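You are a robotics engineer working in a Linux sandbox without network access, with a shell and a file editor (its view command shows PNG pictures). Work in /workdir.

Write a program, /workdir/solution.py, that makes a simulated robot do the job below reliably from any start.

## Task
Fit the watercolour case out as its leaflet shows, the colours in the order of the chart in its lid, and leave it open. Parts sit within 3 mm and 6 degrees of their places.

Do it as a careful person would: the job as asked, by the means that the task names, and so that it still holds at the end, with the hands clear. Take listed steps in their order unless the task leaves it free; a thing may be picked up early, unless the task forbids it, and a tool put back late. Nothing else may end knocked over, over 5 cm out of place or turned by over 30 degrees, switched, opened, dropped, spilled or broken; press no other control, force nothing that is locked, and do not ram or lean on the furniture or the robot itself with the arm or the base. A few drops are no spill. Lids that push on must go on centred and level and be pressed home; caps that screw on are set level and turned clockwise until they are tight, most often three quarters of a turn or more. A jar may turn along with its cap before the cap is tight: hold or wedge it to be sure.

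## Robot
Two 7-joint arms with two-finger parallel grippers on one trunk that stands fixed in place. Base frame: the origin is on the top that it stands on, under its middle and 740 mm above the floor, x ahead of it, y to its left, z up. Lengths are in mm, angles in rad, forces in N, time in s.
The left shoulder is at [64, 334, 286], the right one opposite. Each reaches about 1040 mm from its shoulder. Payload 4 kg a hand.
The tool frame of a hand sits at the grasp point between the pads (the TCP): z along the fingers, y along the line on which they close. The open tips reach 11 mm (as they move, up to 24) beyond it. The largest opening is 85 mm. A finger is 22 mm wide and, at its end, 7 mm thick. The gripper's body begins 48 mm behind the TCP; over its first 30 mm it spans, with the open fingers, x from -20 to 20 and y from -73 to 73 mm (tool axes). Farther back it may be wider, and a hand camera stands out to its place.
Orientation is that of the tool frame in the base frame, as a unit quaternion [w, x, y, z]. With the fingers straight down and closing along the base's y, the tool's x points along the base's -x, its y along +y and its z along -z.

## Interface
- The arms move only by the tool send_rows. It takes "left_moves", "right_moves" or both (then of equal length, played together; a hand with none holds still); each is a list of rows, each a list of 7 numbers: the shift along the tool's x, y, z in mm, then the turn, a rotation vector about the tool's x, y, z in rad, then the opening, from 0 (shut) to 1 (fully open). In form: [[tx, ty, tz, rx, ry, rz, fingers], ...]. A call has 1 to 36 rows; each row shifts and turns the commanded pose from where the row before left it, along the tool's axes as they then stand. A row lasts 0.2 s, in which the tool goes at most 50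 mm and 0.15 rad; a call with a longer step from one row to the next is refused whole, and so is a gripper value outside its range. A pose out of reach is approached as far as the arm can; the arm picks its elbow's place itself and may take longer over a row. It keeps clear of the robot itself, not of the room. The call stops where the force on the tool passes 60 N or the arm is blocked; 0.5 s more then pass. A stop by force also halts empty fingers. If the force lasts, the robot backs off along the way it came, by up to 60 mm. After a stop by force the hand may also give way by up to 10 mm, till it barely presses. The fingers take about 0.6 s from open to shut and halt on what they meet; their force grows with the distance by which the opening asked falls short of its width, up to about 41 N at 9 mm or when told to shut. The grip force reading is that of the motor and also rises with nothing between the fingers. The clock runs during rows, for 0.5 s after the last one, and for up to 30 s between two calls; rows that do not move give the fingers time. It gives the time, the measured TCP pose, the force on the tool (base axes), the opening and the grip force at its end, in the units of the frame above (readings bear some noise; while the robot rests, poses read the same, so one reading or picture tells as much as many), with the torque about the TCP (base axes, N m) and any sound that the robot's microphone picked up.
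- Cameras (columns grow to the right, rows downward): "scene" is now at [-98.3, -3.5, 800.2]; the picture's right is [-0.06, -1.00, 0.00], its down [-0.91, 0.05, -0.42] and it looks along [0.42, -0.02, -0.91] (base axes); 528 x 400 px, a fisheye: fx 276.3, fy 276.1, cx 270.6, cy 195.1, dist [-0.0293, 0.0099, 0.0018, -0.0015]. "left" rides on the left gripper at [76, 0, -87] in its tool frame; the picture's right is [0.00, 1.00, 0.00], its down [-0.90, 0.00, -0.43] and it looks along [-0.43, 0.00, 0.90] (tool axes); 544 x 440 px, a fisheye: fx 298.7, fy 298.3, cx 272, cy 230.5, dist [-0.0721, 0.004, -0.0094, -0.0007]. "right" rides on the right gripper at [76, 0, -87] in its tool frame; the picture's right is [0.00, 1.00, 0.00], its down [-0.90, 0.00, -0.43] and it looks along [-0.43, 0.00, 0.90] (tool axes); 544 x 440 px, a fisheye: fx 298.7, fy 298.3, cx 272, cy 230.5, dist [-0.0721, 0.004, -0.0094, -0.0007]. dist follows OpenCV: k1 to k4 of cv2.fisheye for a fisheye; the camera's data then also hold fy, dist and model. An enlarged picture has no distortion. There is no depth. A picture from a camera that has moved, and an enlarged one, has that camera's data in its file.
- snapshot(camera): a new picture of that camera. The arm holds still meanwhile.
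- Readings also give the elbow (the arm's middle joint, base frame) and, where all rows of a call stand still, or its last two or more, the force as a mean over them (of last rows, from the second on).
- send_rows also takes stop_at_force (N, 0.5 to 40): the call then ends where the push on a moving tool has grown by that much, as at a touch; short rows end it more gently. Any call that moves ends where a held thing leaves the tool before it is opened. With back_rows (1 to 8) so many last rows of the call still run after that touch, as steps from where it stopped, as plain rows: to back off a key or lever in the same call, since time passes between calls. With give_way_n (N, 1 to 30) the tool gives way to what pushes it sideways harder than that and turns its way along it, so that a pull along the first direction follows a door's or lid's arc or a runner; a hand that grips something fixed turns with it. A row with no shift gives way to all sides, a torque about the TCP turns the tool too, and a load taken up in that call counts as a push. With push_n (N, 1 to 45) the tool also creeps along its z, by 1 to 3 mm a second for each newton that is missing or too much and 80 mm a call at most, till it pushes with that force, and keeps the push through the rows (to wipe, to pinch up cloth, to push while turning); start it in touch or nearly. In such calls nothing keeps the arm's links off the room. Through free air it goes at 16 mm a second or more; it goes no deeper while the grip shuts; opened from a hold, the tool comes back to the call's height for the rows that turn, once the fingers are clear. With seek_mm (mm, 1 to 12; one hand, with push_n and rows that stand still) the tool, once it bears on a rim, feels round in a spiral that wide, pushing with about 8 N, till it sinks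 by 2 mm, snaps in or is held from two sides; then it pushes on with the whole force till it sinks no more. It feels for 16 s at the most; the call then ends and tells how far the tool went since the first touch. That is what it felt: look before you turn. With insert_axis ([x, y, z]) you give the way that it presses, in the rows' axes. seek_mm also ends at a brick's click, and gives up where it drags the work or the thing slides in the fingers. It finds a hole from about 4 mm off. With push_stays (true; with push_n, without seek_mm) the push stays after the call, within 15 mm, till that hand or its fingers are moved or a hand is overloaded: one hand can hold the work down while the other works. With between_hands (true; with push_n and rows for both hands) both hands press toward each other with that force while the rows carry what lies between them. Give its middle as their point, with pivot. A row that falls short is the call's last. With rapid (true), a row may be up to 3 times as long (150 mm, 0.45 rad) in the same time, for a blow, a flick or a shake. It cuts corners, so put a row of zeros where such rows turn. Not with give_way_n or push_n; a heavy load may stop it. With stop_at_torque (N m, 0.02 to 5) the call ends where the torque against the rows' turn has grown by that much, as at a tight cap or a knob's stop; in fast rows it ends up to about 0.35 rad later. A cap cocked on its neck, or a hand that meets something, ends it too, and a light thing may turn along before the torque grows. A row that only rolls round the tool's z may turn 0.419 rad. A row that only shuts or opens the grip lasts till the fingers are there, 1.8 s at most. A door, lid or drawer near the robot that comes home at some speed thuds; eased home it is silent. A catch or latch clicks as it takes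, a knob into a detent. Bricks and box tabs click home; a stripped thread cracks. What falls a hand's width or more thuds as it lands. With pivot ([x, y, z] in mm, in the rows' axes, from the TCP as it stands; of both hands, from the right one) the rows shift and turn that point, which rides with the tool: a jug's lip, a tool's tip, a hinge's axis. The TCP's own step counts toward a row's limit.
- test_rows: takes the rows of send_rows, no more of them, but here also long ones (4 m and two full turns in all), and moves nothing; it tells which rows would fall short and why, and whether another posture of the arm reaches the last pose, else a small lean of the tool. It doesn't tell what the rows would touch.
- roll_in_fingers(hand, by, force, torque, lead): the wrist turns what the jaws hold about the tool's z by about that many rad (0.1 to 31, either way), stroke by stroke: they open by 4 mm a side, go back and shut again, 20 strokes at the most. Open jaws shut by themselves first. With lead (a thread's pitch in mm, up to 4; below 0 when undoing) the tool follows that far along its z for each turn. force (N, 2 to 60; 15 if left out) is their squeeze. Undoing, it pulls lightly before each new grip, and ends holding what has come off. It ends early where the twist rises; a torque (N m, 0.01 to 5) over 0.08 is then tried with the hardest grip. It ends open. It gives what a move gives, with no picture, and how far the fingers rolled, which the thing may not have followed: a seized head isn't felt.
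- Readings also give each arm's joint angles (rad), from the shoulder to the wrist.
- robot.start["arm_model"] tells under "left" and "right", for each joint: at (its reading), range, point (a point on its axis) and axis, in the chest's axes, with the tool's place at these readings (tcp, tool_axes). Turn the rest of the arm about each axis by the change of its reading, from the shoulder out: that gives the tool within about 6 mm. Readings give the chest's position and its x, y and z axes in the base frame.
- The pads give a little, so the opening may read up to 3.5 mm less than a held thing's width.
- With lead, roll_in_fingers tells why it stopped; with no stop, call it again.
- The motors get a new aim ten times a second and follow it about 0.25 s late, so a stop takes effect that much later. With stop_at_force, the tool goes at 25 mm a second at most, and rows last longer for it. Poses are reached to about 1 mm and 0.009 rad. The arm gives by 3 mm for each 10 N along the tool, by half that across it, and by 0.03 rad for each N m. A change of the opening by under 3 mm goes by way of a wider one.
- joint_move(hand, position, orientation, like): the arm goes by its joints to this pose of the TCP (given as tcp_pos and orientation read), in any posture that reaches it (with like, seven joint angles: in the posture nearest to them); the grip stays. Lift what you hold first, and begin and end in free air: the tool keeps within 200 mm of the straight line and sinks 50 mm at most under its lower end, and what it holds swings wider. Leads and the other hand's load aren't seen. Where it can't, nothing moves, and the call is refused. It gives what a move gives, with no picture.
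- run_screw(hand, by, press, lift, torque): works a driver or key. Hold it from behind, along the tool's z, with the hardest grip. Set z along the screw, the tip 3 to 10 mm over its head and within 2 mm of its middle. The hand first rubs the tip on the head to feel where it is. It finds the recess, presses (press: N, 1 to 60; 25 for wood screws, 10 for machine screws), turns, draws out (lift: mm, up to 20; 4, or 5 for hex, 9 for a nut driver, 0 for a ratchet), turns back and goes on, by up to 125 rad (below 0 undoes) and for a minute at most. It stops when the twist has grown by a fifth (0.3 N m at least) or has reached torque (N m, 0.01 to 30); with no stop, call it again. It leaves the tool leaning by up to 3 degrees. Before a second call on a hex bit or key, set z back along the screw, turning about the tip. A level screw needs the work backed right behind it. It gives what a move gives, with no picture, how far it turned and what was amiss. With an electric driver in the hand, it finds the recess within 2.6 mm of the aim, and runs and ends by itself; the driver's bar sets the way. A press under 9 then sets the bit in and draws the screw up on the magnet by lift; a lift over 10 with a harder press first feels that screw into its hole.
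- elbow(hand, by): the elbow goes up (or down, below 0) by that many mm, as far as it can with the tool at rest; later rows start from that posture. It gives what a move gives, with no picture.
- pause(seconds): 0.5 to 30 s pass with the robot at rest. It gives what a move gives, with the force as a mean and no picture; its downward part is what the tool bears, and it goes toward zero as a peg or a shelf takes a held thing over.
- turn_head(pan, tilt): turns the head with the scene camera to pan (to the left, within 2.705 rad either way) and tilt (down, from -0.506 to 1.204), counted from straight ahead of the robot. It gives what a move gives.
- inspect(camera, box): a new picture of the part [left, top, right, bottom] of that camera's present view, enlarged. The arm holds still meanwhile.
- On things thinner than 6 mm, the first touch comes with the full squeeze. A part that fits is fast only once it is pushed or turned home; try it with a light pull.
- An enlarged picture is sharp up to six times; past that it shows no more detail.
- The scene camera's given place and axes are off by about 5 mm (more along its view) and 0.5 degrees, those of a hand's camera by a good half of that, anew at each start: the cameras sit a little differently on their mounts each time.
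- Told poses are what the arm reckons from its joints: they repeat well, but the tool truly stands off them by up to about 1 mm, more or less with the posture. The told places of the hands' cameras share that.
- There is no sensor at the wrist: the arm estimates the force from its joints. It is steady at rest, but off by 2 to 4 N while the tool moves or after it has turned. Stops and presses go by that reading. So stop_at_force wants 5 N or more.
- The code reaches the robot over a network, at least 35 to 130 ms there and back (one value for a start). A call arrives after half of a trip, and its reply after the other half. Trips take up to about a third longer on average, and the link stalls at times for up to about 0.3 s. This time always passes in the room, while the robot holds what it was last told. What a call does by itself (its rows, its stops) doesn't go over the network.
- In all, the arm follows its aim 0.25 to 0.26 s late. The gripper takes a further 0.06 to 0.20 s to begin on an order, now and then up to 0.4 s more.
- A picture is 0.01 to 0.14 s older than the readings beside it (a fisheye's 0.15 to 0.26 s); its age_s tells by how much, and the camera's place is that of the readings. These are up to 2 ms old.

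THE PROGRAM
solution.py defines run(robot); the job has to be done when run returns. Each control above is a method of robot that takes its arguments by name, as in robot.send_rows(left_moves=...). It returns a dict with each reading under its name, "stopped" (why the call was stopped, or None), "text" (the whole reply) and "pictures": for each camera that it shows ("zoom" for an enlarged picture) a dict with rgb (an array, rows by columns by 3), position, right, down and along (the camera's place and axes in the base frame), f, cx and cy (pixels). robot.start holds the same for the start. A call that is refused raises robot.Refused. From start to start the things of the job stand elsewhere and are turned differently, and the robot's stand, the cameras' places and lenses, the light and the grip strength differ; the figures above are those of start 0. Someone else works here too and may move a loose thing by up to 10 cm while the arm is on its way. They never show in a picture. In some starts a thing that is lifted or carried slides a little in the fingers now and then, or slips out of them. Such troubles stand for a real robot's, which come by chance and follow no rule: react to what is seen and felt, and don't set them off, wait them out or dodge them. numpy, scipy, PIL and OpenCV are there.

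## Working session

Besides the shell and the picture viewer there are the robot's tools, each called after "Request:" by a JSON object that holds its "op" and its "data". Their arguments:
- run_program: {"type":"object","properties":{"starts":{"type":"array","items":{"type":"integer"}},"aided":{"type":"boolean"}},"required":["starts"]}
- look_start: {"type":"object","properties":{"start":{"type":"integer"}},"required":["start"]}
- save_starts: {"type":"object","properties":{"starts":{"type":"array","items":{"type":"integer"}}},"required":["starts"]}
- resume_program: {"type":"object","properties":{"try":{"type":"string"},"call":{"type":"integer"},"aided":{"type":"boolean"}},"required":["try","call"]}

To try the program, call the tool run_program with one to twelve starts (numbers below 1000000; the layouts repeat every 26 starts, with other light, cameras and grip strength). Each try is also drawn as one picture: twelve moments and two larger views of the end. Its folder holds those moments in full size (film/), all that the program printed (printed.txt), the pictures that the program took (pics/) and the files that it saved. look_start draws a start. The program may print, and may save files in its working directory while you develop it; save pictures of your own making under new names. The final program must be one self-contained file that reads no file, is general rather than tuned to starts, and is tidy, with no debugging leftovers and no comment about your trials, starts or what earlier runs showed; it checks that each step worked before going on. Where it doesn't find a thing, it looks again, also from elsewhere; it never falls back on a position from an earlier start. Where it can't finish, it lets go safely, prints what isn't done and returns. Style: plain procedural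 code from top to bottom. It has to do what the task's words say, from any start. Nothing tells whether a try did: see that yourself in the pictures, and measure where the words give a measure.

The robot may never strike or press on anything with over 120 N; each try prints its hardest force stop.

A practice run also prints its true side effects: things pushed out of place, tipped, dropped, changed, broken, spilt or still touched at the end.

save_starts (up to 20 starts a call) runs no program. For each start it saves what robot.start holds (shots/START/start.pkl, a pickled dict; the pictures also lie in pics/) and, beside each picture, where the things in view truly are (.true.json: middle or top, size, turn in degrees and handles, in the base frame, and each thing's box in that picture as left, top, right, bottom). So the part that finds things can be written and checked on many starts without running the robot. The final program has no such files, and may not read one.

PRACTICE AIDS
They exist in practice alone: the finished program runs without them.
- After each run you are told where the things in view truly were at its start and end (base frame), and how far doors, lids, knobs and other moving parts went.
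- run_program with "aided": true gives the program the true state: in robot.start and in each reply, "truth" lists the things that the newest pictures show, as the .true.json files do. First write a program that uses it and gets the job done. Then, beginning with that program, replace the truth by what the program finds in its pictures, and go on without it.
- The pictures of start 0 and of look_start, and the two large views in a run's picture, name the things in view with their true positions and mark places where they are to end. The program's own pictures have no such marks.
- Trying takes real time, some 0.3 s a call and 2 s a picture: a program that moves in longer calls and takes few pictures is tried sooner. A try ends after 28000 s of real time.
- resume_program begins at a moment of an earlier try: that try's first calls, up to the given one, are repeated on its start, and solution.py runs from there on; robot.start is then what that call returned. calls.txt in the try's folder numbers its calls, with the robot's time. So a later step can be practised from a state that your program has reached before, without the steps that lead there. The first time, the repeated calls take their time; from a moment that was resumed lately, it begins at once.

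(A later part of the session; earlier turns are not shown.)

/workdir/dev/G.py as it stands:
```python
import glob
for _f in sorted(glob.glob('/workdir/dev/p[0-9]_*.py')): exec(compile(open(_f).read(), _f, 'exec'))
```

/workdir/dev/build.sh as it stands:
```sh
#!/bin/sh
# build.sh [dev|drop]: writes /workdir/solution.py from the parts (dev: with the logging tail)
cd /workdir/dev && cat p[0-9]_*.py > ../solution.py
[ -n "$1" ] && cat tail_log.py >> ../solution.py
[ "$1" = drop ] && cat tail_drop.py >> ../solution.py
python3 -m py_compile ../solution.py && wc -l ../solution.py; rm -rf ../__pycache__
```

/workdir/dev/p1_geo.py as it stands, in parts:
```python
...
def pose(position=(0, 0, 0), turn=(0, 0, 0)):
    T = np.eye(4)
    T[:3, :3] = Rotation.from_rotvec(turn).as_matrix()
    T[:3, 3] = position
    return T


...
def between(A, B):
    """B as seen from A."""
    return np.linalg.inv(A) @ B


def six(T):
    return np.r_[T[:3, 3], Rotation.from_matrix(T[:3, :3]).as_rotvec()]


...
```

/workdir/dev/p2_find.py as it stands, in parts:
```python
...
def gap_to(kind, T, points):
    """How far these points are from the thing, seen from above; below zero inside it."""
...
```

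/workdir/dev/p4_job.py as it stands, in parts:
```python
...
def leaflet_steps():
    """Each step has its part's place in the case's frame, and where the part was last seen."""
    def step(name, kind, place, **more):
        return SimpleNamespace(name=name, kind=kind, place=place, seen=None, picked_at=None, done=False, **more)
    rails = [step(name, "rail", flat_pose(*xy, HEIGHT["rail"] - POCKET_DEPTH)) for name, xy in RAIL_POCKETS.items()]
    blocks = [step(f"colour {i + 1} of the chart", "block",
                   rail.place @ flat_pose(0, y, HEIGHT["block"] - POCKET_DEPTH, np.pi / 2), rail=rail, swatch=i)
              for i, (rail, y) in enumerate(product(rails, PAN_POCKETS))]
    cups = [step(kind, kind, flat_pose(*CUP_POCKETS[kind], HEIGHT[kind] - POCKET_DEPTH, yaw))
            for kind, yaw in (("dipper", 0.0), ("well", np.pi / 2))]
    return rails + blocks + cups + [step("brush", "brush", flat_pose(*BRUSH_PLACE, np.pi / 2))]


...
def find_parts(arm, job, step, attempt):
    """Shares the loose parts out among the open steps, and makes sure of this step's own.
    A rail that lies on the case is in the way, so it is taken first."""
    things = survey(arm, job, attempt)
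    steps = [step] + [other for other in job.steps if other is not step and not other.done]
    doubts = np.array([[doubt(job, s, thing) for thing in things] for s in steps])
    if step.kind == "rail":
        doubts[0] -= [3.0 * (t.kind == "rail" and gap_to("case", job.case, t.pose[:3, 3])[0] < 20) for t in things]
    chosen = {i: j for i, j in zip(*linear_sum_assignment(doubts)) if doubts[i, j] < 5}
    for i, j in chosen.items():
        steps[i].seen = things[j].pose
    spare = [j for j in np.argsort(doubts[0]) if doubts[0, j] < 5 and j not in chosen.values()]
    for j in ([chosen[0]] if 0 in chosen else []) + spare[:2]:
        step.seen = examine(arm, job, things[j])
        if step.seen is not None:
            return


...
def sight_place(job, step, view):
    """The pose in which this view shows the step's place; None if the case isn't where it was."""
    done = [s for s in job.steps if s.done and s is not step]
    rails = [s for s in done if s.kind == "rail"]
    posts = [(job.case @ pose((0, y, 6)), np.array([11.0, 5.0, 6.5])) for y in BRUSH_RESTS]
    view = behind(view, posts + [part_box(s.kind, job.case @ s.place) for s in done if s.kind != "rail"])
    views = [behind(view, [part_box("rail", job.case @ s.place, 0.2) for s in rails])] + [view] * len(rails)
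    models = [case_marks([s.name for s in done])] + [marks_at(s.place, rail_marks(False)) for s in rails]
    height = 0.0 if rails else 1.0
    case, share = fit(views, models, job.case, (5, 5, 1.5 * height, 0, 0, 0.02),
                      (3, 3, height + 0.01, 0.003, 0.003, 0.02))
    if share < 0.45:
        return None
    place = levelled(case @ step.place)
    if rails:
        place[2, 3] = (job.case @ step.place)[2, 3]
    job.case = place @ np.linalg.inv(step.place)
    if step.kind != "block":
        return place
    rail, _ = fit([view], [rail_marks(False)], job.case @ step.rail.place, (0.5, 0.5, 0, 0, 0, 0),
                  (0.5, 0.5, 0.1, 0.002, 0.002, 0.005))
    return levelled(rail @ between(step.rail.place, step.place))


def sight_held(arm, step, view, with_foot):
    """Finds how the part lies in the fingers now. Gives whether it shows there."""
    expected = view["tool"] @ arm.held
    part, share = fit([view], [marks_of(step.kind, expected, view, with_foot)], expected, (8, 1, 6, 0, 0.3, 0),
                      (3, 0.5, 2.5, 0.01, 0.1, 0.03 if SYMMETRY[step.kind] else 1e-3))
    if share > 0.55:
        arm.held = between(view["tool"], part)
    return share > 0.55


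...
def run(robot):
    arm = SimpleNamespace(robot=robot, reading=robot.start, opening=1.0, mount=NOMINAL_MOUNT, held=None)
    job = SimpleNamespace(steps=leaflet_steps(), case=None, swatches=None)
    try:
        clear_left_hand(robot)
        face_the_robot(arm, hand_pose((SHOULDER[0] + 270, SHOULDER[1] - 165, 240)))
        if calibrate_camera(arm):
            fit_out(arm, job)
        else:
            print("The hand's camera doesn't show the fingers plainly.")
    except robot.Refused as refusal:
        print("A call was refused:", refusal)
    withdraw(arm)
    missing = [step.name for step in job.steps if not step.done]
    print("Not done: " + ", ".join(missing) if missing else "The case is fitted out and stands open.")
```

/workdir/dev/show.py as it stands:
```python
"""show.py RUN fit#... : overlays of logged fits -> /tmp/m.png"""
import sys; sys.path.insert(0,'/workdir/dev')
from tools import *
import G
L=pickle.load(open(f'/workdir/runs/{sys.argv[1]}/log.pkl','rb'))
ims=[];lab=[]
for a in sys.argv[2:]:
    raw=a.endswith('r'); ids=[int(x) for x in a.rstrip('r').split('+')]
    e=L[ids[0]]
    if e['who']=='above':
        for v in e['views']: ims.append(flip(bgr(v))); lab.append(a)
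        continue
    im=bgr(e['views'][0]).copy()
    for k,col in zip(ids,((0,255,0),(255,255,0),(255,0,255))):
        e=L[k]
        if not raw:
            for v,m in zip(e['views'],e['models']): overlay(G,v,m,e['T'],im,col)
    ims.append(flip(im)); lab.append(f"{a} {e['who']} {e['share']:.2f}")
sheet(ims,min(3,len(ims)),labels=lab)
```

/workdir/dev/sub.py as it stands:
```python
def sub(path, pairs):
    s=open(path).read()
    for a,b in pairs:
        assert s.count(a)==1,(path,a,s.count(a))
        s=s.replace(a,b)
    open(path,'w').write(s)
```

View /tmp/m.png

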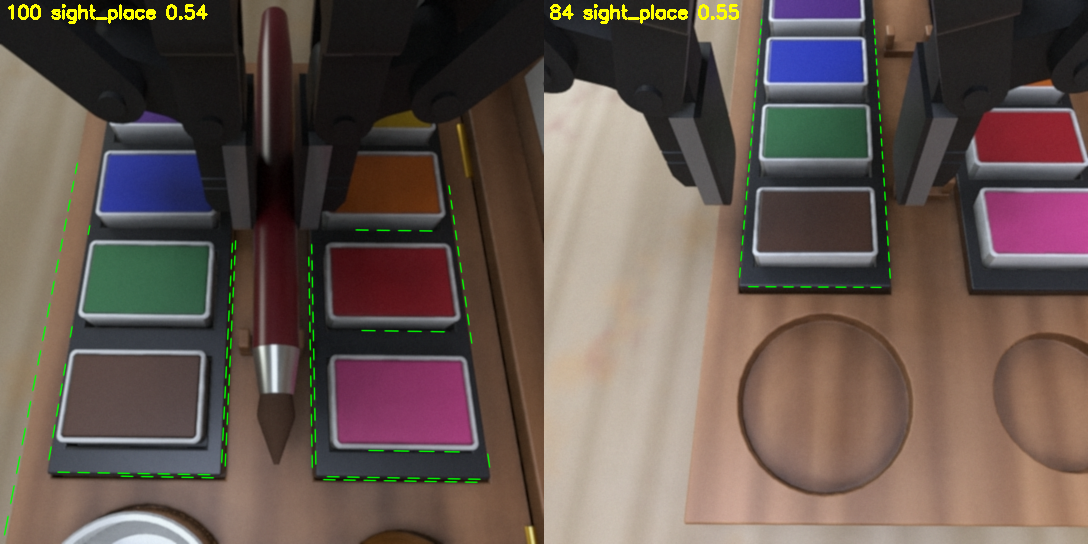

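```bash
cd /workdir/dev; cat > _e.py <<'EOF'
from sub import sub
sub('p4_job.py',[
('    if share < 0.45:\n','    if share < 0.4:\n'),
('''    A rail that lies on the case is in the way, so it is taken first."""
''','''    Of the rails the nearer is taken first, for one that lies on the case would be in the way."""
'''),
('''    if step.kind == "rail":
        doubts[0] -= [3.0 * (t.kind == "rail" and gap_to("case", job.case, t.pose[:3, 3])[0] < 20) for t in things]
''','''    for j, thing in enumerate(things):
        if step.kind == thing.kind == "rail":
            doubts[0, j] -= 3 * np.exp(-np.linalg.norm(between(job.case @ step.place, thing.pose)[:2, 3]) / 150)
'''),
('''    """Each step has its part's place in the case's frame, and where the part was last seen."""
    def step(name, kind, place, **more):
        return SimpleNamespace(name=name, kind=kind, place=place, seen=None, picked_at=None, done=False, **more)
''','''    """Each step has its part's place in the case's frame. It comes to hold where the part was last seen,
    and the tool's poses at which it was picked up and checked."""
    def step(name, kind, place, **more):
        return SimpleNamespace(name=name, kind=kind, place=place, done=False,
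                               seen=None, picked_at=None, checked_from=None, **more)
'''),
('case=None, swatches=None)','case=None, swatches=None, balance=None, paper=None)'),
])
EOF
python3 _e.py && ./build.sh drop
```

```text
1164 ../solution.py
```

Request:
{"op": "run_program", "data": {"starts": [2,9,10,11], "aided": true}}

```text
start 2: the program ran to its end; ended at 338 s after 233 calls; force stops 0; side effects: none; picture: runs/031_start2/film.png
truly, at the start (base frame, mm): pan rail middle [466.0, -425.0, 15.0], turned 90.0 degrees; pan rail middle [466.0, -235.0, 15.0], turned 90.0 degrees; watercolour block middle [391.0, -80.0, 17.0], turned 90.0 degrees; watercolour block middle [311.0, -500.0, 17.0], turned 96.0 degrees; watercolour block middle [311.0, -160.0, 17.0], turned 85.0 degrees; watercolour block middle [391.0, -580.0, 17.0], turned 88.0 degrees; watercolour block middle [311.0, -580.0, 17.0], turned 97.0 degrees; watercolour block middle [391.0, -160.0, 17.0], turned 86.0 degrees; watercolour block middle [391.0, -500.0, 17.0], turned 86.0 degrees; watercolour block middle [311.0, -80.0, 17.0], turned 97.0 degrees; mixing well middle [231.0, -160.0, 18.0], turned 90.0 degrees; brass dipper middle [231.0, -80.0, 22.0], turned 90.0 degrees; travel brush middle [235.0, -545.0, 23.0], turned 90.0 degrees; painting t-shirt middle [362.0, -774.0, 38.0], its own corners (two of the hem, then the upper outer ends) [[370.0, -854.0, 6.0], [358.0, -782.0, 5.0], [460.0, -725.0, 5.0], [286.0, -829.0, 5.0]], the middle of its top edge [386.0, -687.0, 12.0], 20% lying open; basket middle [371.0, -778.0, 35.0], turned 0.0 degrees; paint box board middle [351.0, -330.0, 13.0], turned 90.0 degrees
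truly, at the end (base frame, mm): pan rail middle [277.0, -358.0, 21.0], turned 89.0 degrees; pan rail middle [354.0, -359.0, 21.0], turned 89.0 degrees; watercolour block middle [277.0, -411.0, 27.0], turned 89.0 degrees; watercolour block middle [328.0, -473.0, 22.0], turned 91.0 degrees; watercolour block middle [311.0, -160.0, 17.0], turned 85.0 degrees; watercolour block middle [391.0, -580.0, 17.0], turned 88.0 degrees; watercolour block middle [311.0, -580.0, 17.0], turned 97.0 degrees; watercolour block middle [391.0, -160.0, 17.0], turned 86.0 degrees; watercolour block middle [391.0, -500.0, 17.0], turned 86.0 degrees; watercolour block middle [311.0, -80.0, 17.0], turned 97.0 degrees; mixing well middle [231.0, -160.0, 18.0], turned 90.0 degrees; brass dipper middle [231.0, -80.0, 22.0], turned 90.0 degrees; travel brush middle [235.0, -545.0, 23.0], turned 90.0 degrees; watercolour case lid middle [204.0, -328.0, 88.0], turned to 105.0 degrees (shut 0.0, open 105.0); watercolour case middle [316.0, -329.0, 22.0], turned 89.0 degrees; paint box board middle [351.0, -330.0, 13.0], turned 90.0 degrees
truly, parts that move: watercolour case lid turns from 0 (shut) to 105 (open) degrees: 105 at the start, 105 to 105 on the way, 105 at the end
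  rail by t #14 ([402, -394, 23], 21) -> ([402, -393, 23], 21)
  front rai #30 ([356, -356, 24], 3) -> ([356, -356, 24], 3)
  colour 2  #54 ([328, -473, 22], 89) -> None
  colour 2  #75 ([328, -473, 22], 89) -> None
  colour 2  #90 ([328, -473, 22], 89) -> None
  colour 2  #111 ([328, -473, 22], 89) -> None
  colour 2  #132 ([328, -473, 22], 89) -> None
Not done: colour 2 of the chart, colour 3 of the chart, colour 4 of the chart, colour 5 of the chart, colour 6 of the chart, colour 7 of the chart, colour 8 of the chart, dipper, well, brush

start 9: the program ran to its end; ended at 714 s after 510 calls; force stops 0; side effects: none; picture: runs/031_start9/film.png
truly, at the start (base frame, mm): pan rail middle [466.0, -375.0, 15.0], turned 90.0 degrees; pan rail middle [466.0, -185.0, 15.0], turned 90.0 degrees; watercolour block middle [391.0, -30.0, 17.0], turned 90.0 degrees; watercolour block middle [311.0, -450.0, 17.0], turned 96.0 degrees; watercolour block middle [311.0, -110.0, 17.0], turned 85.0 degrees; watercolour block middle [391.0, -530.0, 17.0], turned 88.0 degrees; watercolour block middle [311.0, -530.0, 17.0], turned 97.0 degrees; watercolour block middle [391.0, -110.0, 17.0], turned 86.0 degrees; watercolour block middle [391.0, -450.0, 17.0], turned 86.0 degrees; watercolour block middle [311.0, -30.0, 17.0], turned 97.0 degrees; mixing well middle [231.0, -110.0, 18.0], turned 90.0 degrees; brass dipper middle [231.0, -30.0, 22.0], turned 90.0 degrees; travel brush middle [236.0, -495.0, 23.0], turned 90.0 degrees; painting t-shirt middle [362.0, -724.0, 38.0], its own corners (two of the hem, then the upper outer ends) [[370.0, -804.0, 6.0], [359.0, -732.0, 5.0], [460.0, -675.0, 5.0], [286.0, -779.0, 5.0]], the middle of its top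 edge [386.0, -636.0, 12.0], 20% lying open; basket middle [371.0, -728.0, 35.0], turned 0.0 degrees; empty paint tube middle [261.0, 148.0, 45.0], turned 90.0 degrees
truly, at the end (base frame, mm): pan rail middle [277.0, -308.0, 21.0], turned 89.0 degrees; pan rail middle [354.0, -308.0, 21.0], turned 90.0 degrees; watercolour block middle [276.0, -362.0, 27.0], turned 89.0 degrees; watercolour block middle [276.0, -326.0, 27.0], turned 91.0 degrees; watercolour block middle [276.0, -290.0, 27.0], turned 89.0 degrees; watercolour block middle [277.0, -254.0, 27.0], turned 89.0 degrees; watercolour block middle [354.0, -362.0, 27.0], turned 90.0 degrees; watercolour block middle [355.0, -325.0, 27.0], turned 90.0 degrees; watercolour block middle [355.0, -290.0, 27.0], turned 90.0 degrees; watercolour block middle [354.0, -254.0, 27.0], turned 90.0 degrees; mixing well middle [351.0, -200.0, 24.0], turned 90.0 degrees; brass dipper middle [279.0, -199.0, 28.0], turned 90.0 degrees; travel brush middle [315.0, -309.0, 32.0], turned 90.0 degrees; watercolour case lid middle [204.0, -279.0, 88.0], turned to 105.0 degrees (shut 0.0, open 105.0); watercolour case middle [315.0, -279.0, 22.0], turned 90.0 degrees; paint box board middle [351.0, -280.0, 13.0], turned 90.0 degrees
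truly, parts that move: watercolour case lid turns from 0 (shut) to 105 (open) degrees: 105 at the start, 105 to 105 on the way, 105 at the end
  rail by t #14 ([380, -333, 28], 0) -> ([381, -333, 27], 0)
  front rai #30 ([354, -307, 24], 8) -> ([355, -307, 24], 8)
  colour 2  #54 ([279, -326, 30], 11) -> ([279, -325, 29], 12)
pick failed colour 2 of the chart 229.7
  colour 2  #64 ([276, -326, 27], 0) -> ([277, -325, 26], 0)
  colour 8  #122 ([354, -254, 27], 0) -> ([354, -254, 27], 0)
  dipper #140 ([320, -201, 35], 0) -> ([320, -201, 36], 0)
  well #156 ([339, -152, 26], 22) -> ([339, -152, 27], 22)
  brush #172 ([324, -404, 27], 19) -> ([325, -404, 28], 12)
The case is fitted out and stands open.

start 10: the program ran to its end; ended at 816 s after 571 calls; force stops 0; side effects: none; picture: runs/031_start10/film.png
truly, at the start (base frame, mm): pan rail middle [466.0, -425.0, 15.0], turned 90.0 degrees; pan rail middle [466.0, -235.0, 15.0], turned 90.0 degrees; watercolour block middle [391.0, -80.0, 17.0], turned 90.0 degrees; watercolour block middle [311.0, -500.0, 17.0], turned 96.0 degrees; watercolour block middle [311.0, -160.0, 17.0], turned 85.0 degrees; watercolour block middle [391.0, -580.0, 17.0], turned 88.0 degrees; watercolour block middle [311.0, -580.0, 17.0], turned 97.0 degrees; watercolour block middle [391.0, -160.0, 17.0], turned 86.0 degrees; watercolour block middle [391.0, -500.0, 17.0], turned 86.0 degrees; watercolour block middle [311.0, -80.0, 17.0], turned 97.0 degrees; mixing well middle [231.0, -160.0, 18.0], turned 90.0 degrees; brass dipper middle [231.0, -80.0, 22.0], turned 90.0 degrees; travel brush middle [236.0, -545.0, 23.0], turned 90.0 degrees; painting t-shirt middle [362.0, -774.0, 38.0], its own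 corners (two of the hem, then the upper outer ends) [[370.0, -854.0, 6.0], [359.0, -782.0, 5.0], [460.0, -725.0, 5.0], [286.0, -829.0, 5.0]], the middle of its top edge [386.0, -686.0, 12.0], 20% lying open; basket middle [371.0, -778.0, 35.0], turned 0.0 degrees; watercolour case lid middle [204.0, -330.0, 89.0], turned to 105.0 degrees (shut 0.0, open 105.0)
truly, at the end (base frame, mm): pan rail middle [280.0, -360.0, 21.0], turned 96.0 degrees; pan rail middle [357.0, -352.0, 21.0], turned 96.0 degrees; watercolour block middle [285.0, -413.0, 27.0], turned 96.0 degrees; watercolour block middle [281.0, -377.0, 27.0], turned 97.0 degrees; watercolour block middle [277.0, -341.0, 27.0], turned 97.0 degrees; watercolour block middle [273.0, -306.0, 27.0], turned 96.0 degrees; watercolour block middle [363.0, -406.0, 27.0], turned 96.0 degrees; watercolour block middle [360.0, -369.0, 27.0], turned 96.0 degrees; watercolour block middle [355.0, -334.0, 27.0], turned 96.0 degrees; watercolour block middle [352.0, -298.0, 27.0], turned 96.0 degrees; mixing well middle [342.0, -243.0, 24.0], turned 100.0 degrees; brass dipper middle [270.0, -251.0, 28.0], turned 96.0 degrees; travel brush middle [319.0, -355.0, 32.0], turned 96.0 degrees; watercolour case lid middle [204.0, -338.0, 88.0], turned to 105.0 degrees (shut 0.0, open 105.0); watercolour case middle [315.0, -327.0, 22.0], turned 96.0 degrees; paint box board middle [351.0, -330.0, 13.0], turned 90.0 degrees
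truly, parts that move: watercolour case lid turns from 0 (shut) to 105 (open) degrees: 105 at the start, 105 to 105 on the way, 105 at the end
  front rai #20 ([383, -327, 28], 0) -> ([383, -326, 27], 0)
  colour 2  #44 ([285, -376, 31], 13) -> ([284, -376, 30], 13)
pick failed colour 2 of the chart 194.4
  colour 2  #54 ([281, -376, 30], 12) -> ([281, -376, 30], 12)
pick failed colour 2 of the chart 225.1
  colour 2  #64 ([278, -376, 27], 0) -> ([278, -376, 27], 0)
  colour 4  #90 ([322, -351, 32], 9) -> ([322, -350, 33], 9)
not down colour 4 of the chart 349.8
not down colour 4 of the chart 367.0
set_in failed colour 4 of the chart 369.1
  colour 4  #105 ([274, -305, 27], 0) -> ([274, -304, 27], 0)
  colour 7  #139 ([379, -468, 17], 0) -> ([379, -467, 17], 0)
  colour 8  #157 ([331, -197, 17], 0) -> ([330, -196, 17], 0)
  dipper #175 ([238, -79, 22], 0) -> ([237, -79, 23], 0)
  well #191 ([324, -200, 27], 24) -> ([323, -200, 28], 24)
  brush #207 ([335, -440, 28], 29) -> ([334, -438, 25], 15)
The case is fitted out and stands open.

start 11: the program ran to its end; ended at 803 s after 568 calls; force stops 0; side effects: none; picture: runs/031_start11/film.png
truly, at the start (base frame, mm): pan rail middle [466.0, -375.0, 15.0], turned 90.0 degrees; pan rail middle [466.0, -185.0, 15.0], turned 90.0 degrees; watercolour block middle [391.0, -30.0, 17.0], turned 90.0 degrees; watercolour block middle [311.0, -450.0, 17.0], turned 96.0 degrees; watercolour block middle [311.0, -110.0, 17.0], turned 85.0 degrees; watercolour block middle [391.0, -530.0, 17.0], turned 88.0 degrees; watercolour block middle [311.0, -530.0, 17.0], turned 97.0 degrees; watercolour block middle [391.0, -110.0, 17.0], turned 86.0 degrees; watercolour block middle [391.0, -450.0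, 17.0], turned 86.0 degrees; watercolour block middle [311.0, -30.0, 17.0], turned 97.0 degrees; mixing well middle [231.0, -110.0, 18.0], turned 90.0 degrees; brass dipper middle [231.0, -30.0, 22.0], turned 90.0 degrees; travel brush middle [236.0, -495.0, 23.0], turned 90.0 degrees; watercolour case lid middle [204.0, -280.0, 89.0], turned to 105.0 degrees (shut 0.0, open 105.0); painting t-shirt middle [362.0, -724.0, 38.0], its own corners (two of the hem, then the upper outer ends) [[370.0, -804.0, 6.0], [359.0, -732.0, 5.0], [460.0, -675.0, 5.0], [286.0, -779.0, 5.0]], the middle of its top edge [386.0, -636.0, 12.0], 20% lying open; paint box board middle [351.0, -280.0, 13.0], turned 90.0 degrees
truly, at the end (base frame, mm): pan rail middle [279.0, -305.0, 21.0], turned 90.0 degrees; pan rail middle [355.0, -305.0, 21.0], turned 90.0 degrees; watercolour block middle [280.0, -358.0, 27.0], turned 90.0 degrees; watercolour block middle [280.0, -323.0, 27.0], turned 90.0 degrees; watercolour block middle [279.0, -287.0, 27.0], turned 90.0 degrees; watercolour block middle [279.0, -250.0, 27.0], turned 90.0 degrees; watercolour block middle [356.0, -359.0, 27.0], turned 90.0 degrees; watercolour block middle [355.0, -323.0, 27.0], turned 90.0 degrees; watercolour block middle [355.0, -287.0, 27.0], turned 90.0 degrees; watercolour block middle [355.0, -250.0, 27.0], turned 90.0 degrees; mixing well middle [351.0, -196.0, 24.0], turned 90.0 degrees; brass dipper middle [280.0, -196.0, 28.0], turned 91.0 degrees; travel brush middle [317.0, -306.0, 32.0], turned 90.0 degrees; watercolour case lid middle [205.0, -277.0, 88.0], turned to 105.0 degrees (shut 0.0, open 105.0); watercolour case middle [317.0, -276.0, 22.0], turned 90.0 degrees; paint box board middle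 [351.0, -280.0, 13.0], turned 90.0 degrees
truly, parts that move: watercolour case lid turns from 0 (shut) to 105 (open) degrees: 105 at the start, 105 to 105 on the way, 105 at the end
  rail by t #14 ([280, -309, 24], 8) -> ([280, -309, 24], 9)
  front rai #30 ([380, -279, 28], 0) -> ([380, -279, 27], 0)
pick failed colour 1 of the chart 155.6
  colour 1  #56 ([310, -362, 33], 10) -> ([309, -362, 33], 10)
  colour 4  #90 ([386, -503, 17], 0) -> ([385, -503, 16], 0)
  colour 7  #124 ([372, -358, 41], 0) -> ([371, -359, 41], 0)
not down colour 8 of the chart 482.5
not down colour 8 of the chart 499.5
not down colour 8 of the chart 505.9
not down colour 8 of the chart 523.2
set_in failed colour 8 of the chart 533.6
  colour 8  #152 ([312, -29, 17], 0) -> ([312, -30, 17], 0)
  dipper #170 ([324, -73, 22], 0) -> ([324, -74, 22], 0)
  well #186 ([333, -121, 18], 0) -> ([333, -122, 18], 0)
  brush #202 ([289, -495, 15], 88) -> ([287, -495, 13], 3)
The case is fitted out and stands open.
```

```bash
cd /workdir/dev; grep -A22 -m1 "^colour 8" ../runs/031_start11/trace.txt | cut -c1-150; echo ======; grep -E "SURVEY|^  place|grip yaw" ../runs/031_start10/trace.txt | cut -c1-62 | tail -22
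```

```text
colour 8 of the chart grip yaw 91 lean -0.0 off 0.0
   fit#139 sight_part share 0.90 d [-0.98 -0.2  -0.49 -0.   -0.03  5.61]
  part [311.42 -31.51  23.51  96.77   0.03]
   settle [-0.01  0.16 -0.14] 0.0036 F [ 1.5 -0.1  1.7]
   move lower t 469.1 stopped None guard tcp [311.4 -31.9  38.9] F [ 0.1 -0.2 -0.2] w 50.0 []
   lowered to 39.1 short by -0.2
   move pick t 470.1 stopped None  tcp [311.4 -31.9  39.1] F [-0.1  0.1  0.4] w 40.1 []
   fit#140 sight_held share 0.64 d [ 0.68  0.11  6.15 -0.06  4.07 -0.1 ]
   fit#141 sight_place share 0.67 d [ 0.41 -0.44  0.   -0.32 -0.03  0.1 ]
   fit#142 sight_place share 0.64 d [-0.31  0.53  0.03 -0.01 -0.01 -0.03]
  place [ 354.91 -254.74   33.91   89.76    0.  ]
   move lower t 476.8 stopped None guard tcp [ 355.5 -255.7   52.6] F [ 0.   0.3 -3.2] w 39.5 []
   lowered to 52.7 short by -0.1
   settle [-0.56 -0.53  0.54] 0.0034 F [ 0.6  0.  -2.5]
   move lower t 482.5 stopped stopped in row 6 (right hand): the force on the tool changed by as muc guard tcp [ 355.8 -255.7   49. ] F [ 0.  -0.6  1.
   lowered to 41.7 short by 7.3
   fit#143 sight_held share 0.79 d [-0.14 -0.01 -0.25 -0.02  0.28  0.14]
   FEEL not down [5.5 5.5 5.5 5.5]
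   move lower_in t 499.5 stopped None guard tcp [ 355.1 -254.    49. ] F [-3.  -2.5  9. ] w 39.5 []
   fit#144 sight_held share 0.90 d [-0.01  0.01 -0.03  0.   -0.29  0.15]
   FEEL not down [5.5 5.4 5.5 5.4]
   fit#145 sight_held share 0.85 d [ 0.35  0.    0.55  0.01 -0.65 -0.07]
   fit#146 sight_place share 0.72 d [ 0.71  1.87 -0.01 -0.4   0.02  0.45]
======
  place [ 269.71 -250.12   40.84    6.35    0.  ]
well grip yaw 90 lean -0.0 off 0.0
SURVEY 0 [ 314.97 -326.11   21.84    6.3     0.  ] [[323, -196
well grip yaw 89 lean -0.0 off 0.0
  place [ 341.41 -242.36   32.84   96.24    0.  ]
  place [ 341.5  -242.49   32.84   96.13    0.  ]
brush grip yaw -90 lean -0.0 off 0.0
SURVEY 0 [ 315.04 -325.57   21.84    6.45    0.  ] [[334, -438
brush grip yaw 87 lean -0.2 off 0.0
  place [ 318.92 -354.09   31.84   96.18    0.  ]
  place [ 319.33 -354.03   31.84   96.28    0.  ]
  place [ 285.57 -412.28   33.82   96.35    0.  ]
  place [ 281.83 -375.93   33.85   96.31    0.  ]
  place [ 278.15 -340.93   33.82   96.25    0.  ]
  place [ 274.11 -305.36   33.88   95.99    0.  ]
  place [ 362.97 -404.85   33.95   96.29    0.  ]
  place [ 358.97 -368.73   33.9    96.29    0.  ]
  place [ 354.6  -333.27   33.92   96.25    0.  ]
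  place [ 351.21 -297.62   33.92   96.25    0.  ]
  place [ 270.42 -250.06   40.84    6.02    0.  ]
  place [ 341.33 -242.64   32.84   96.22    0.  ]
  place [ 318.17 -354.09   31.84   96.07    0.  ]
```

```bash
cd /workdir/dev; grep -A50 -m1 "^colour 8" ../runs/031_start11/trace.txt | tail -28 | cut -c1-130; echo ======; grep -E "SURVEY|^  place|grip yaw" ../runs/031_start10/trace.txt | cut -c1-62 | head -22; python3 show.py 031_start11 140+142 143 144r
```

```text
   fit#147 sight_place share 0.93 d [-0.09  0.49  0.03 -0.01 -0.    0.05]
  place [ 355.59 -252.54   33.92   90.28    0.  ]
   move lower t 503.9 stopped None guard tcp [ 355.7 -254.4   53.1] F [-0.4 -1.9 -2.3] w 39.5 []
   lowered to 52.5 short by 0.6
   settle [-0.15 -0.1  -0.61] -0.0033 F [-0.4 -1.9 -2.3]
   move lower t 505.9 stopped stopped in row 6 (right hand): the force on the tool changed by as muc guard tcp [ 355.9 -254.6   49
   lowered to 41.5 short by 7.8
   fit#148 sight_held share 0.87 d [-0.32 -0.   -0.48 -0.06  0.31 -0.  ]
   FEEL not down [5.8 5.8 5.8 5.9]
   move lower_in t 523.2 stopped None guard tcp [ 356.7 -255.6   49.1] F [-1.8  3.3  9. ] w 39.5 []
   fit#149 sight_held share 0.88 d [0.01 0.01 0.03 0.03 0.66 0.15]
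   FEEL not down [5.5 5.8 5.6 5.7]
   move lower t 531.1 stopped None guard tcp [311.9 -31.3  33.6] F [ 0.5 -1.5  2.2] w 39.5 []
   lowered to 33.1 short by 0.5
   move let_go t 532.1 stopped None  tcp [311.9 -31.3  33.6] F [ 0.6 -1.5  2.8] w 46.4 []
  set_in False
   fit#151 case_in share 0.74 d [ 0.26 -0.19 -0.56 -0.02  0.1  -0.63]
   fit#153 examine share 0.97 d [ 0.04 -2.62  6.33 -0.21  0.44  5.61]
   fit#154 examine share 0.97 d [ 1.18 -0.7   0.35 -0.22  0.4   5.61]
   fit#155 examine share 0.97 d [ 2.32  1.22 -5.65 -0.22  0.42  5.61]
   fit#156 examine share 0.97 d [  3.47   3.14 -11.65  -0.23   0.43   5.6 ]
   fit#157 examine share 0.97 d [  4.61   5.06 -17.63  -0.24   0.39   5.62]
   fit#158 examine share 0.45 d [  3.44   2.07 -14.62  -4.18   7.57   4.25]
  examined [311.76 -29.71  24.35  96.76   0.  ]
SURVEY 0 [ 315.16 -276.41   21.9     0.45    0.  ] [[312, -30, 24], [232, -31, 35], [230, -110, 27], [233, -494, 23]]
colour 8 of the chart grip yaw 97 lean -0.0 off 0.0
   fit#159 sight_part share 0.90 d [-0.48 -0.27 -0.27 -0.   -0.02  0.03]
  part [312.09 -30.16  24.08  96.79   0.02]
======
SURVEY 0 [ 315.88 -329.63   21.73    0.22    0.  ] [[466, -424
rail by the hinge grip yaw 0 lean 0.07 off 0.0
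  place [ 277.87 -358.31   26.15    0.11    0.  ]
  place [ 280.11 -357.12   25.84    0.23    0.  ]
front rail grip yaw 0 lean -0.0 off 0.0
SURVEY 0 [ 318.34 -328.76   21.84    0.15    0.  ] [[383, -326
front rail grip yaw 1 lean -0.0 off 0.0
  place [ 356.91 -356.71   25.84    0.11    0.  ]
  place [ 354.33 -358.46   25.84   -0.14    0.  ]
colour 1 of the chart grip yaw 91 lean -0.0 off 0.0
  place [ 277.91 -411.47   33.91   89.78    0.  ]
  place [ 277.54 -411.98   33.93   89.35    0.  ]
colour 2 of the chart grip yaw 91 lean -0.0 off 0.0
SURVEY 0 [ 315.94 -330.03   21.84   -0.31    0.  ] [[283, -376
colour 2 of the chart grip yaw 90 lean -0.0 off 0.25
SURVEY 1 [ 316.02 -329.88   21.84   -0.29    0.  ] [[279, -376
colour 2 of the chart grip yaw 90 lean -0.0 off 0.24
SURVEY 1 [ 315.96 -329.57   21.84   -0.29    0.  ] [[278, -376
colour 2 of the chart grip yaw 90 lean -0.0 off 0.04
  place [ 277.59 -375.59   33.89   89.5     0.  ]
  place [ 277.8  -375.94   33.87   89.53    0.  ]
colour 3 of the chart grip yaw 85 lean -0.0 off 0.0
```

View /tmp/m.png

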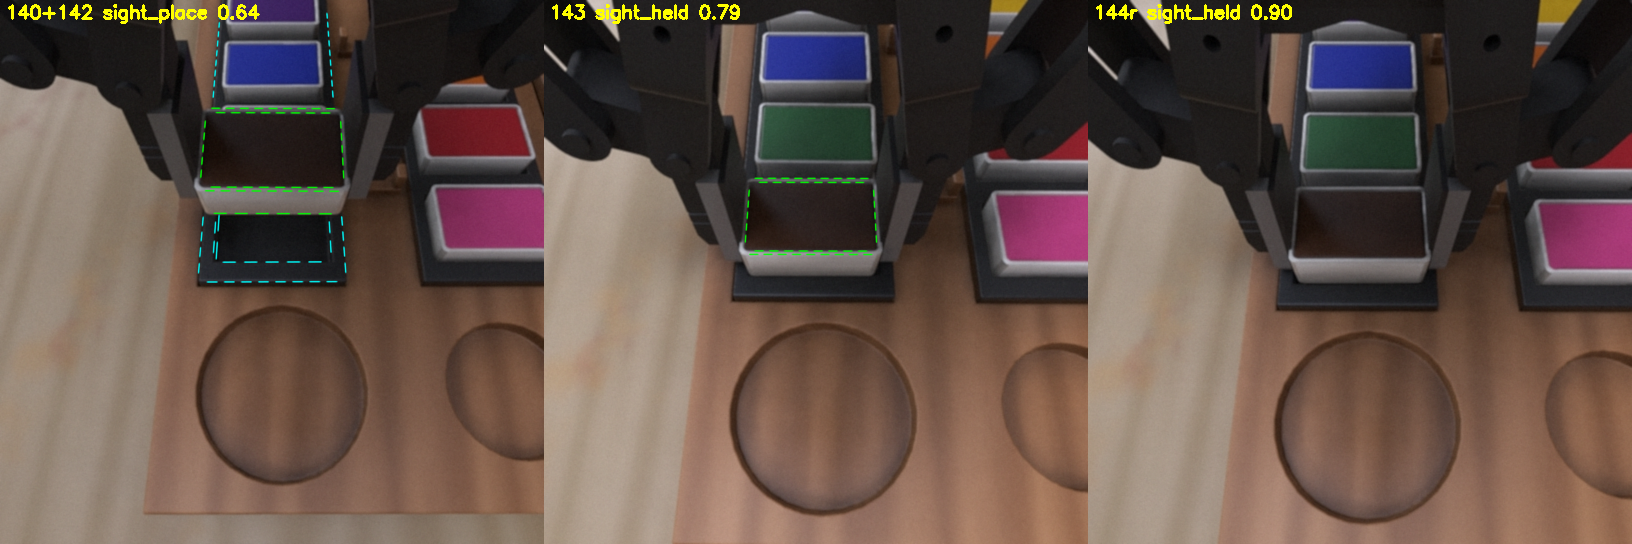

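```bash
cd /workdir/dev; grep -A100 -m1 "^colour 4" ../runs/031_start10/trace.txt | grep -v examine | sed -n 8,48p | cut -c1-135
```

```text
DROP at row 8 of 12
   move lower t 308.0 stopped None guard tcp [ 392.2 -578.7   34.4] F [0.7 0.  0.9] w 30.4 []
   lowered to 33.9 short by 0.5
   move let_go t 309.2 stopped None  tcp [ 392.2 -578.7   34.4] F [ 0.8 -0.1  0.8] w 46.4 []
  set_in False
   fit#89 case_in share 0.81 d [-0.67 -0.06 -0.08 -0.03  0.06 -0.15]
SURVEY 0 [ 316.48 -329.78   21.84   -0.15    0.  ] [[321, -350, 41], [312, -581, 24], [392, -160, 24], [392, -499, 24], [311, -80, 24],
colour 4 of the chart grip yaw 90 lean -0.0 off 0.16
   fit#97 sight_part share 0.96 d [-0.24  0.37 -0.7   0.    0.02 -0.13]
  part [ 320.87 -350.56   39.83   89.64    9.4 ]
   settle [-0.46  0.13 -0.42] 0.0036 F [0.5 0.5 1.9]
   move lower t 340.3 stopped None guard tcp [ 320.4 -351.4   55.6] F [-0.1 -0.4 -0.9] w 50.4 []
   lowered to 55.4 short by 0.2
   move pick t 341.3 stopped None  tcp [ 321.2 -350.5   56.5] F [ 0.1 -0.1  2.3] w 40.4 []
   fit#98 sight_held share 0.57 d [ 0.43 -0.29  0.41 -0.64 -0.49 -5.59]
   fit#99 sight_place share 0.88 d [-0.64  0.16 -0.   -0.01 -0.13 -0.31]
   fit#100 sight_place share 0.92 d [ 0.01  0.31  0.   -0.01 -0.    0.14]
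  place [ 277.39 -304.01   33.83   89.69    0.  ]
   move lower t 347.3 stopped None guard tcp [ 278.5 -304.1   59.6] F [-0.6  1.  -0.2] w 40.4 []
   lowered to 59.6 short by 0.0
   settle [ 0.32  0.   -0.14] 0.0005 F [-0.3  0.8 -0.5]
   move lower t 349.8 stopped stopped in row 6 (right hand): the force on the tool changed by as muc guard tcp [ 279.3 -303.9   55.9] F
   lowered to 48.6 short by 7.3
   fit#101 sight_held share 0.58 d [-0.19  0.51  2.78 -0.   22.8  -0.95]
   FEEL not down [ 4.8 14.8 10.6  9. ]
   move lower_in t 367.0 stopped None guard tcp [ 274.7 -304.5   52. ] F [-2.4 -4.3  7.7] w 40.4 []
   fit#102 sight_held share 0.47 d [ 0.37  0.87  3.9   0.04  6.1  -0.36]
   FEEL not down [ 0.9 11.2  7.4  4.7]
   move rise t 369.1 stopped stopped in row 4 (right hand): the held thing left the tool; the comma  tcp [ 276.  -302.5   77.5] F [ 0.3
  set_in False
   fit#104 case_in share 0.74 d [ 0.11  0.04  0.94 -0.01  0.23  0.73]
SURVEY 1 [ 314.28 -326.07   21.84    6.13    0.  ] [[274, -304, 34], [311, -580, 24], [389, -160, 24], [390, -500, 24], [309, -80, 24],
colour 4 of the chart grip yaw 96 lean -0.0 off 0.06
   fit#112 sight_part share 0.88 d [ 0.18 -0.34  0.08 -0.   -0.03 -0.19]
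  part [ 274.49 -304.     34.26   96.15    0.03]
   settle [0.28 0.02 0.25] -0.0009 F [ 0.8 -0.4 -0.1]
   move lower t 397.0 stopped None guard tcp [ 276.2 -303.9   49.4] F [-0.2  0.2  0.1] w 50.4 []
   lowered to 49.8 short by -0.4
   move pick t 398.0 stopped None  tcp [ 276.1 -304.1   49.9] F [-0.9 -0.9  1.8] w 40.0 []
   fit#113 sight_held share 0.83 d [-0.37  0.21 -0.01 -0.31  0.63 -2.05]
   fit#114 sight_place share 0.74 d [ 0.71  0.21  0.    0.08 -0.23  0.09]
```

```bash
cd /workdir/dev; cat > _e.py <<'EOF'
from sub import sub
sub('p4_job.py',[
('''    """Finds how the part lies in the fingers now. Gives whether it shows there."""
''','''    """Finds how the part lies in the fingers now. Gives whether it shows there, square to the pads."""
'''),
('''    if share > 0.55:
        arm.held = between(view["tool"], part)
    return share > 0.55
''','''    if share < 0.55 or abs(six(between(expected, part))[5]) > 0.06:
        return False
    arm.held = between(view["tool"], part)
    return True
'''),
])
EOF
python3 _e.py && ./build.sh dev && mkdir -p ../keep/v032 && cp p*.py ../keep/v032/
```

```text
1104 ../solution.py
```

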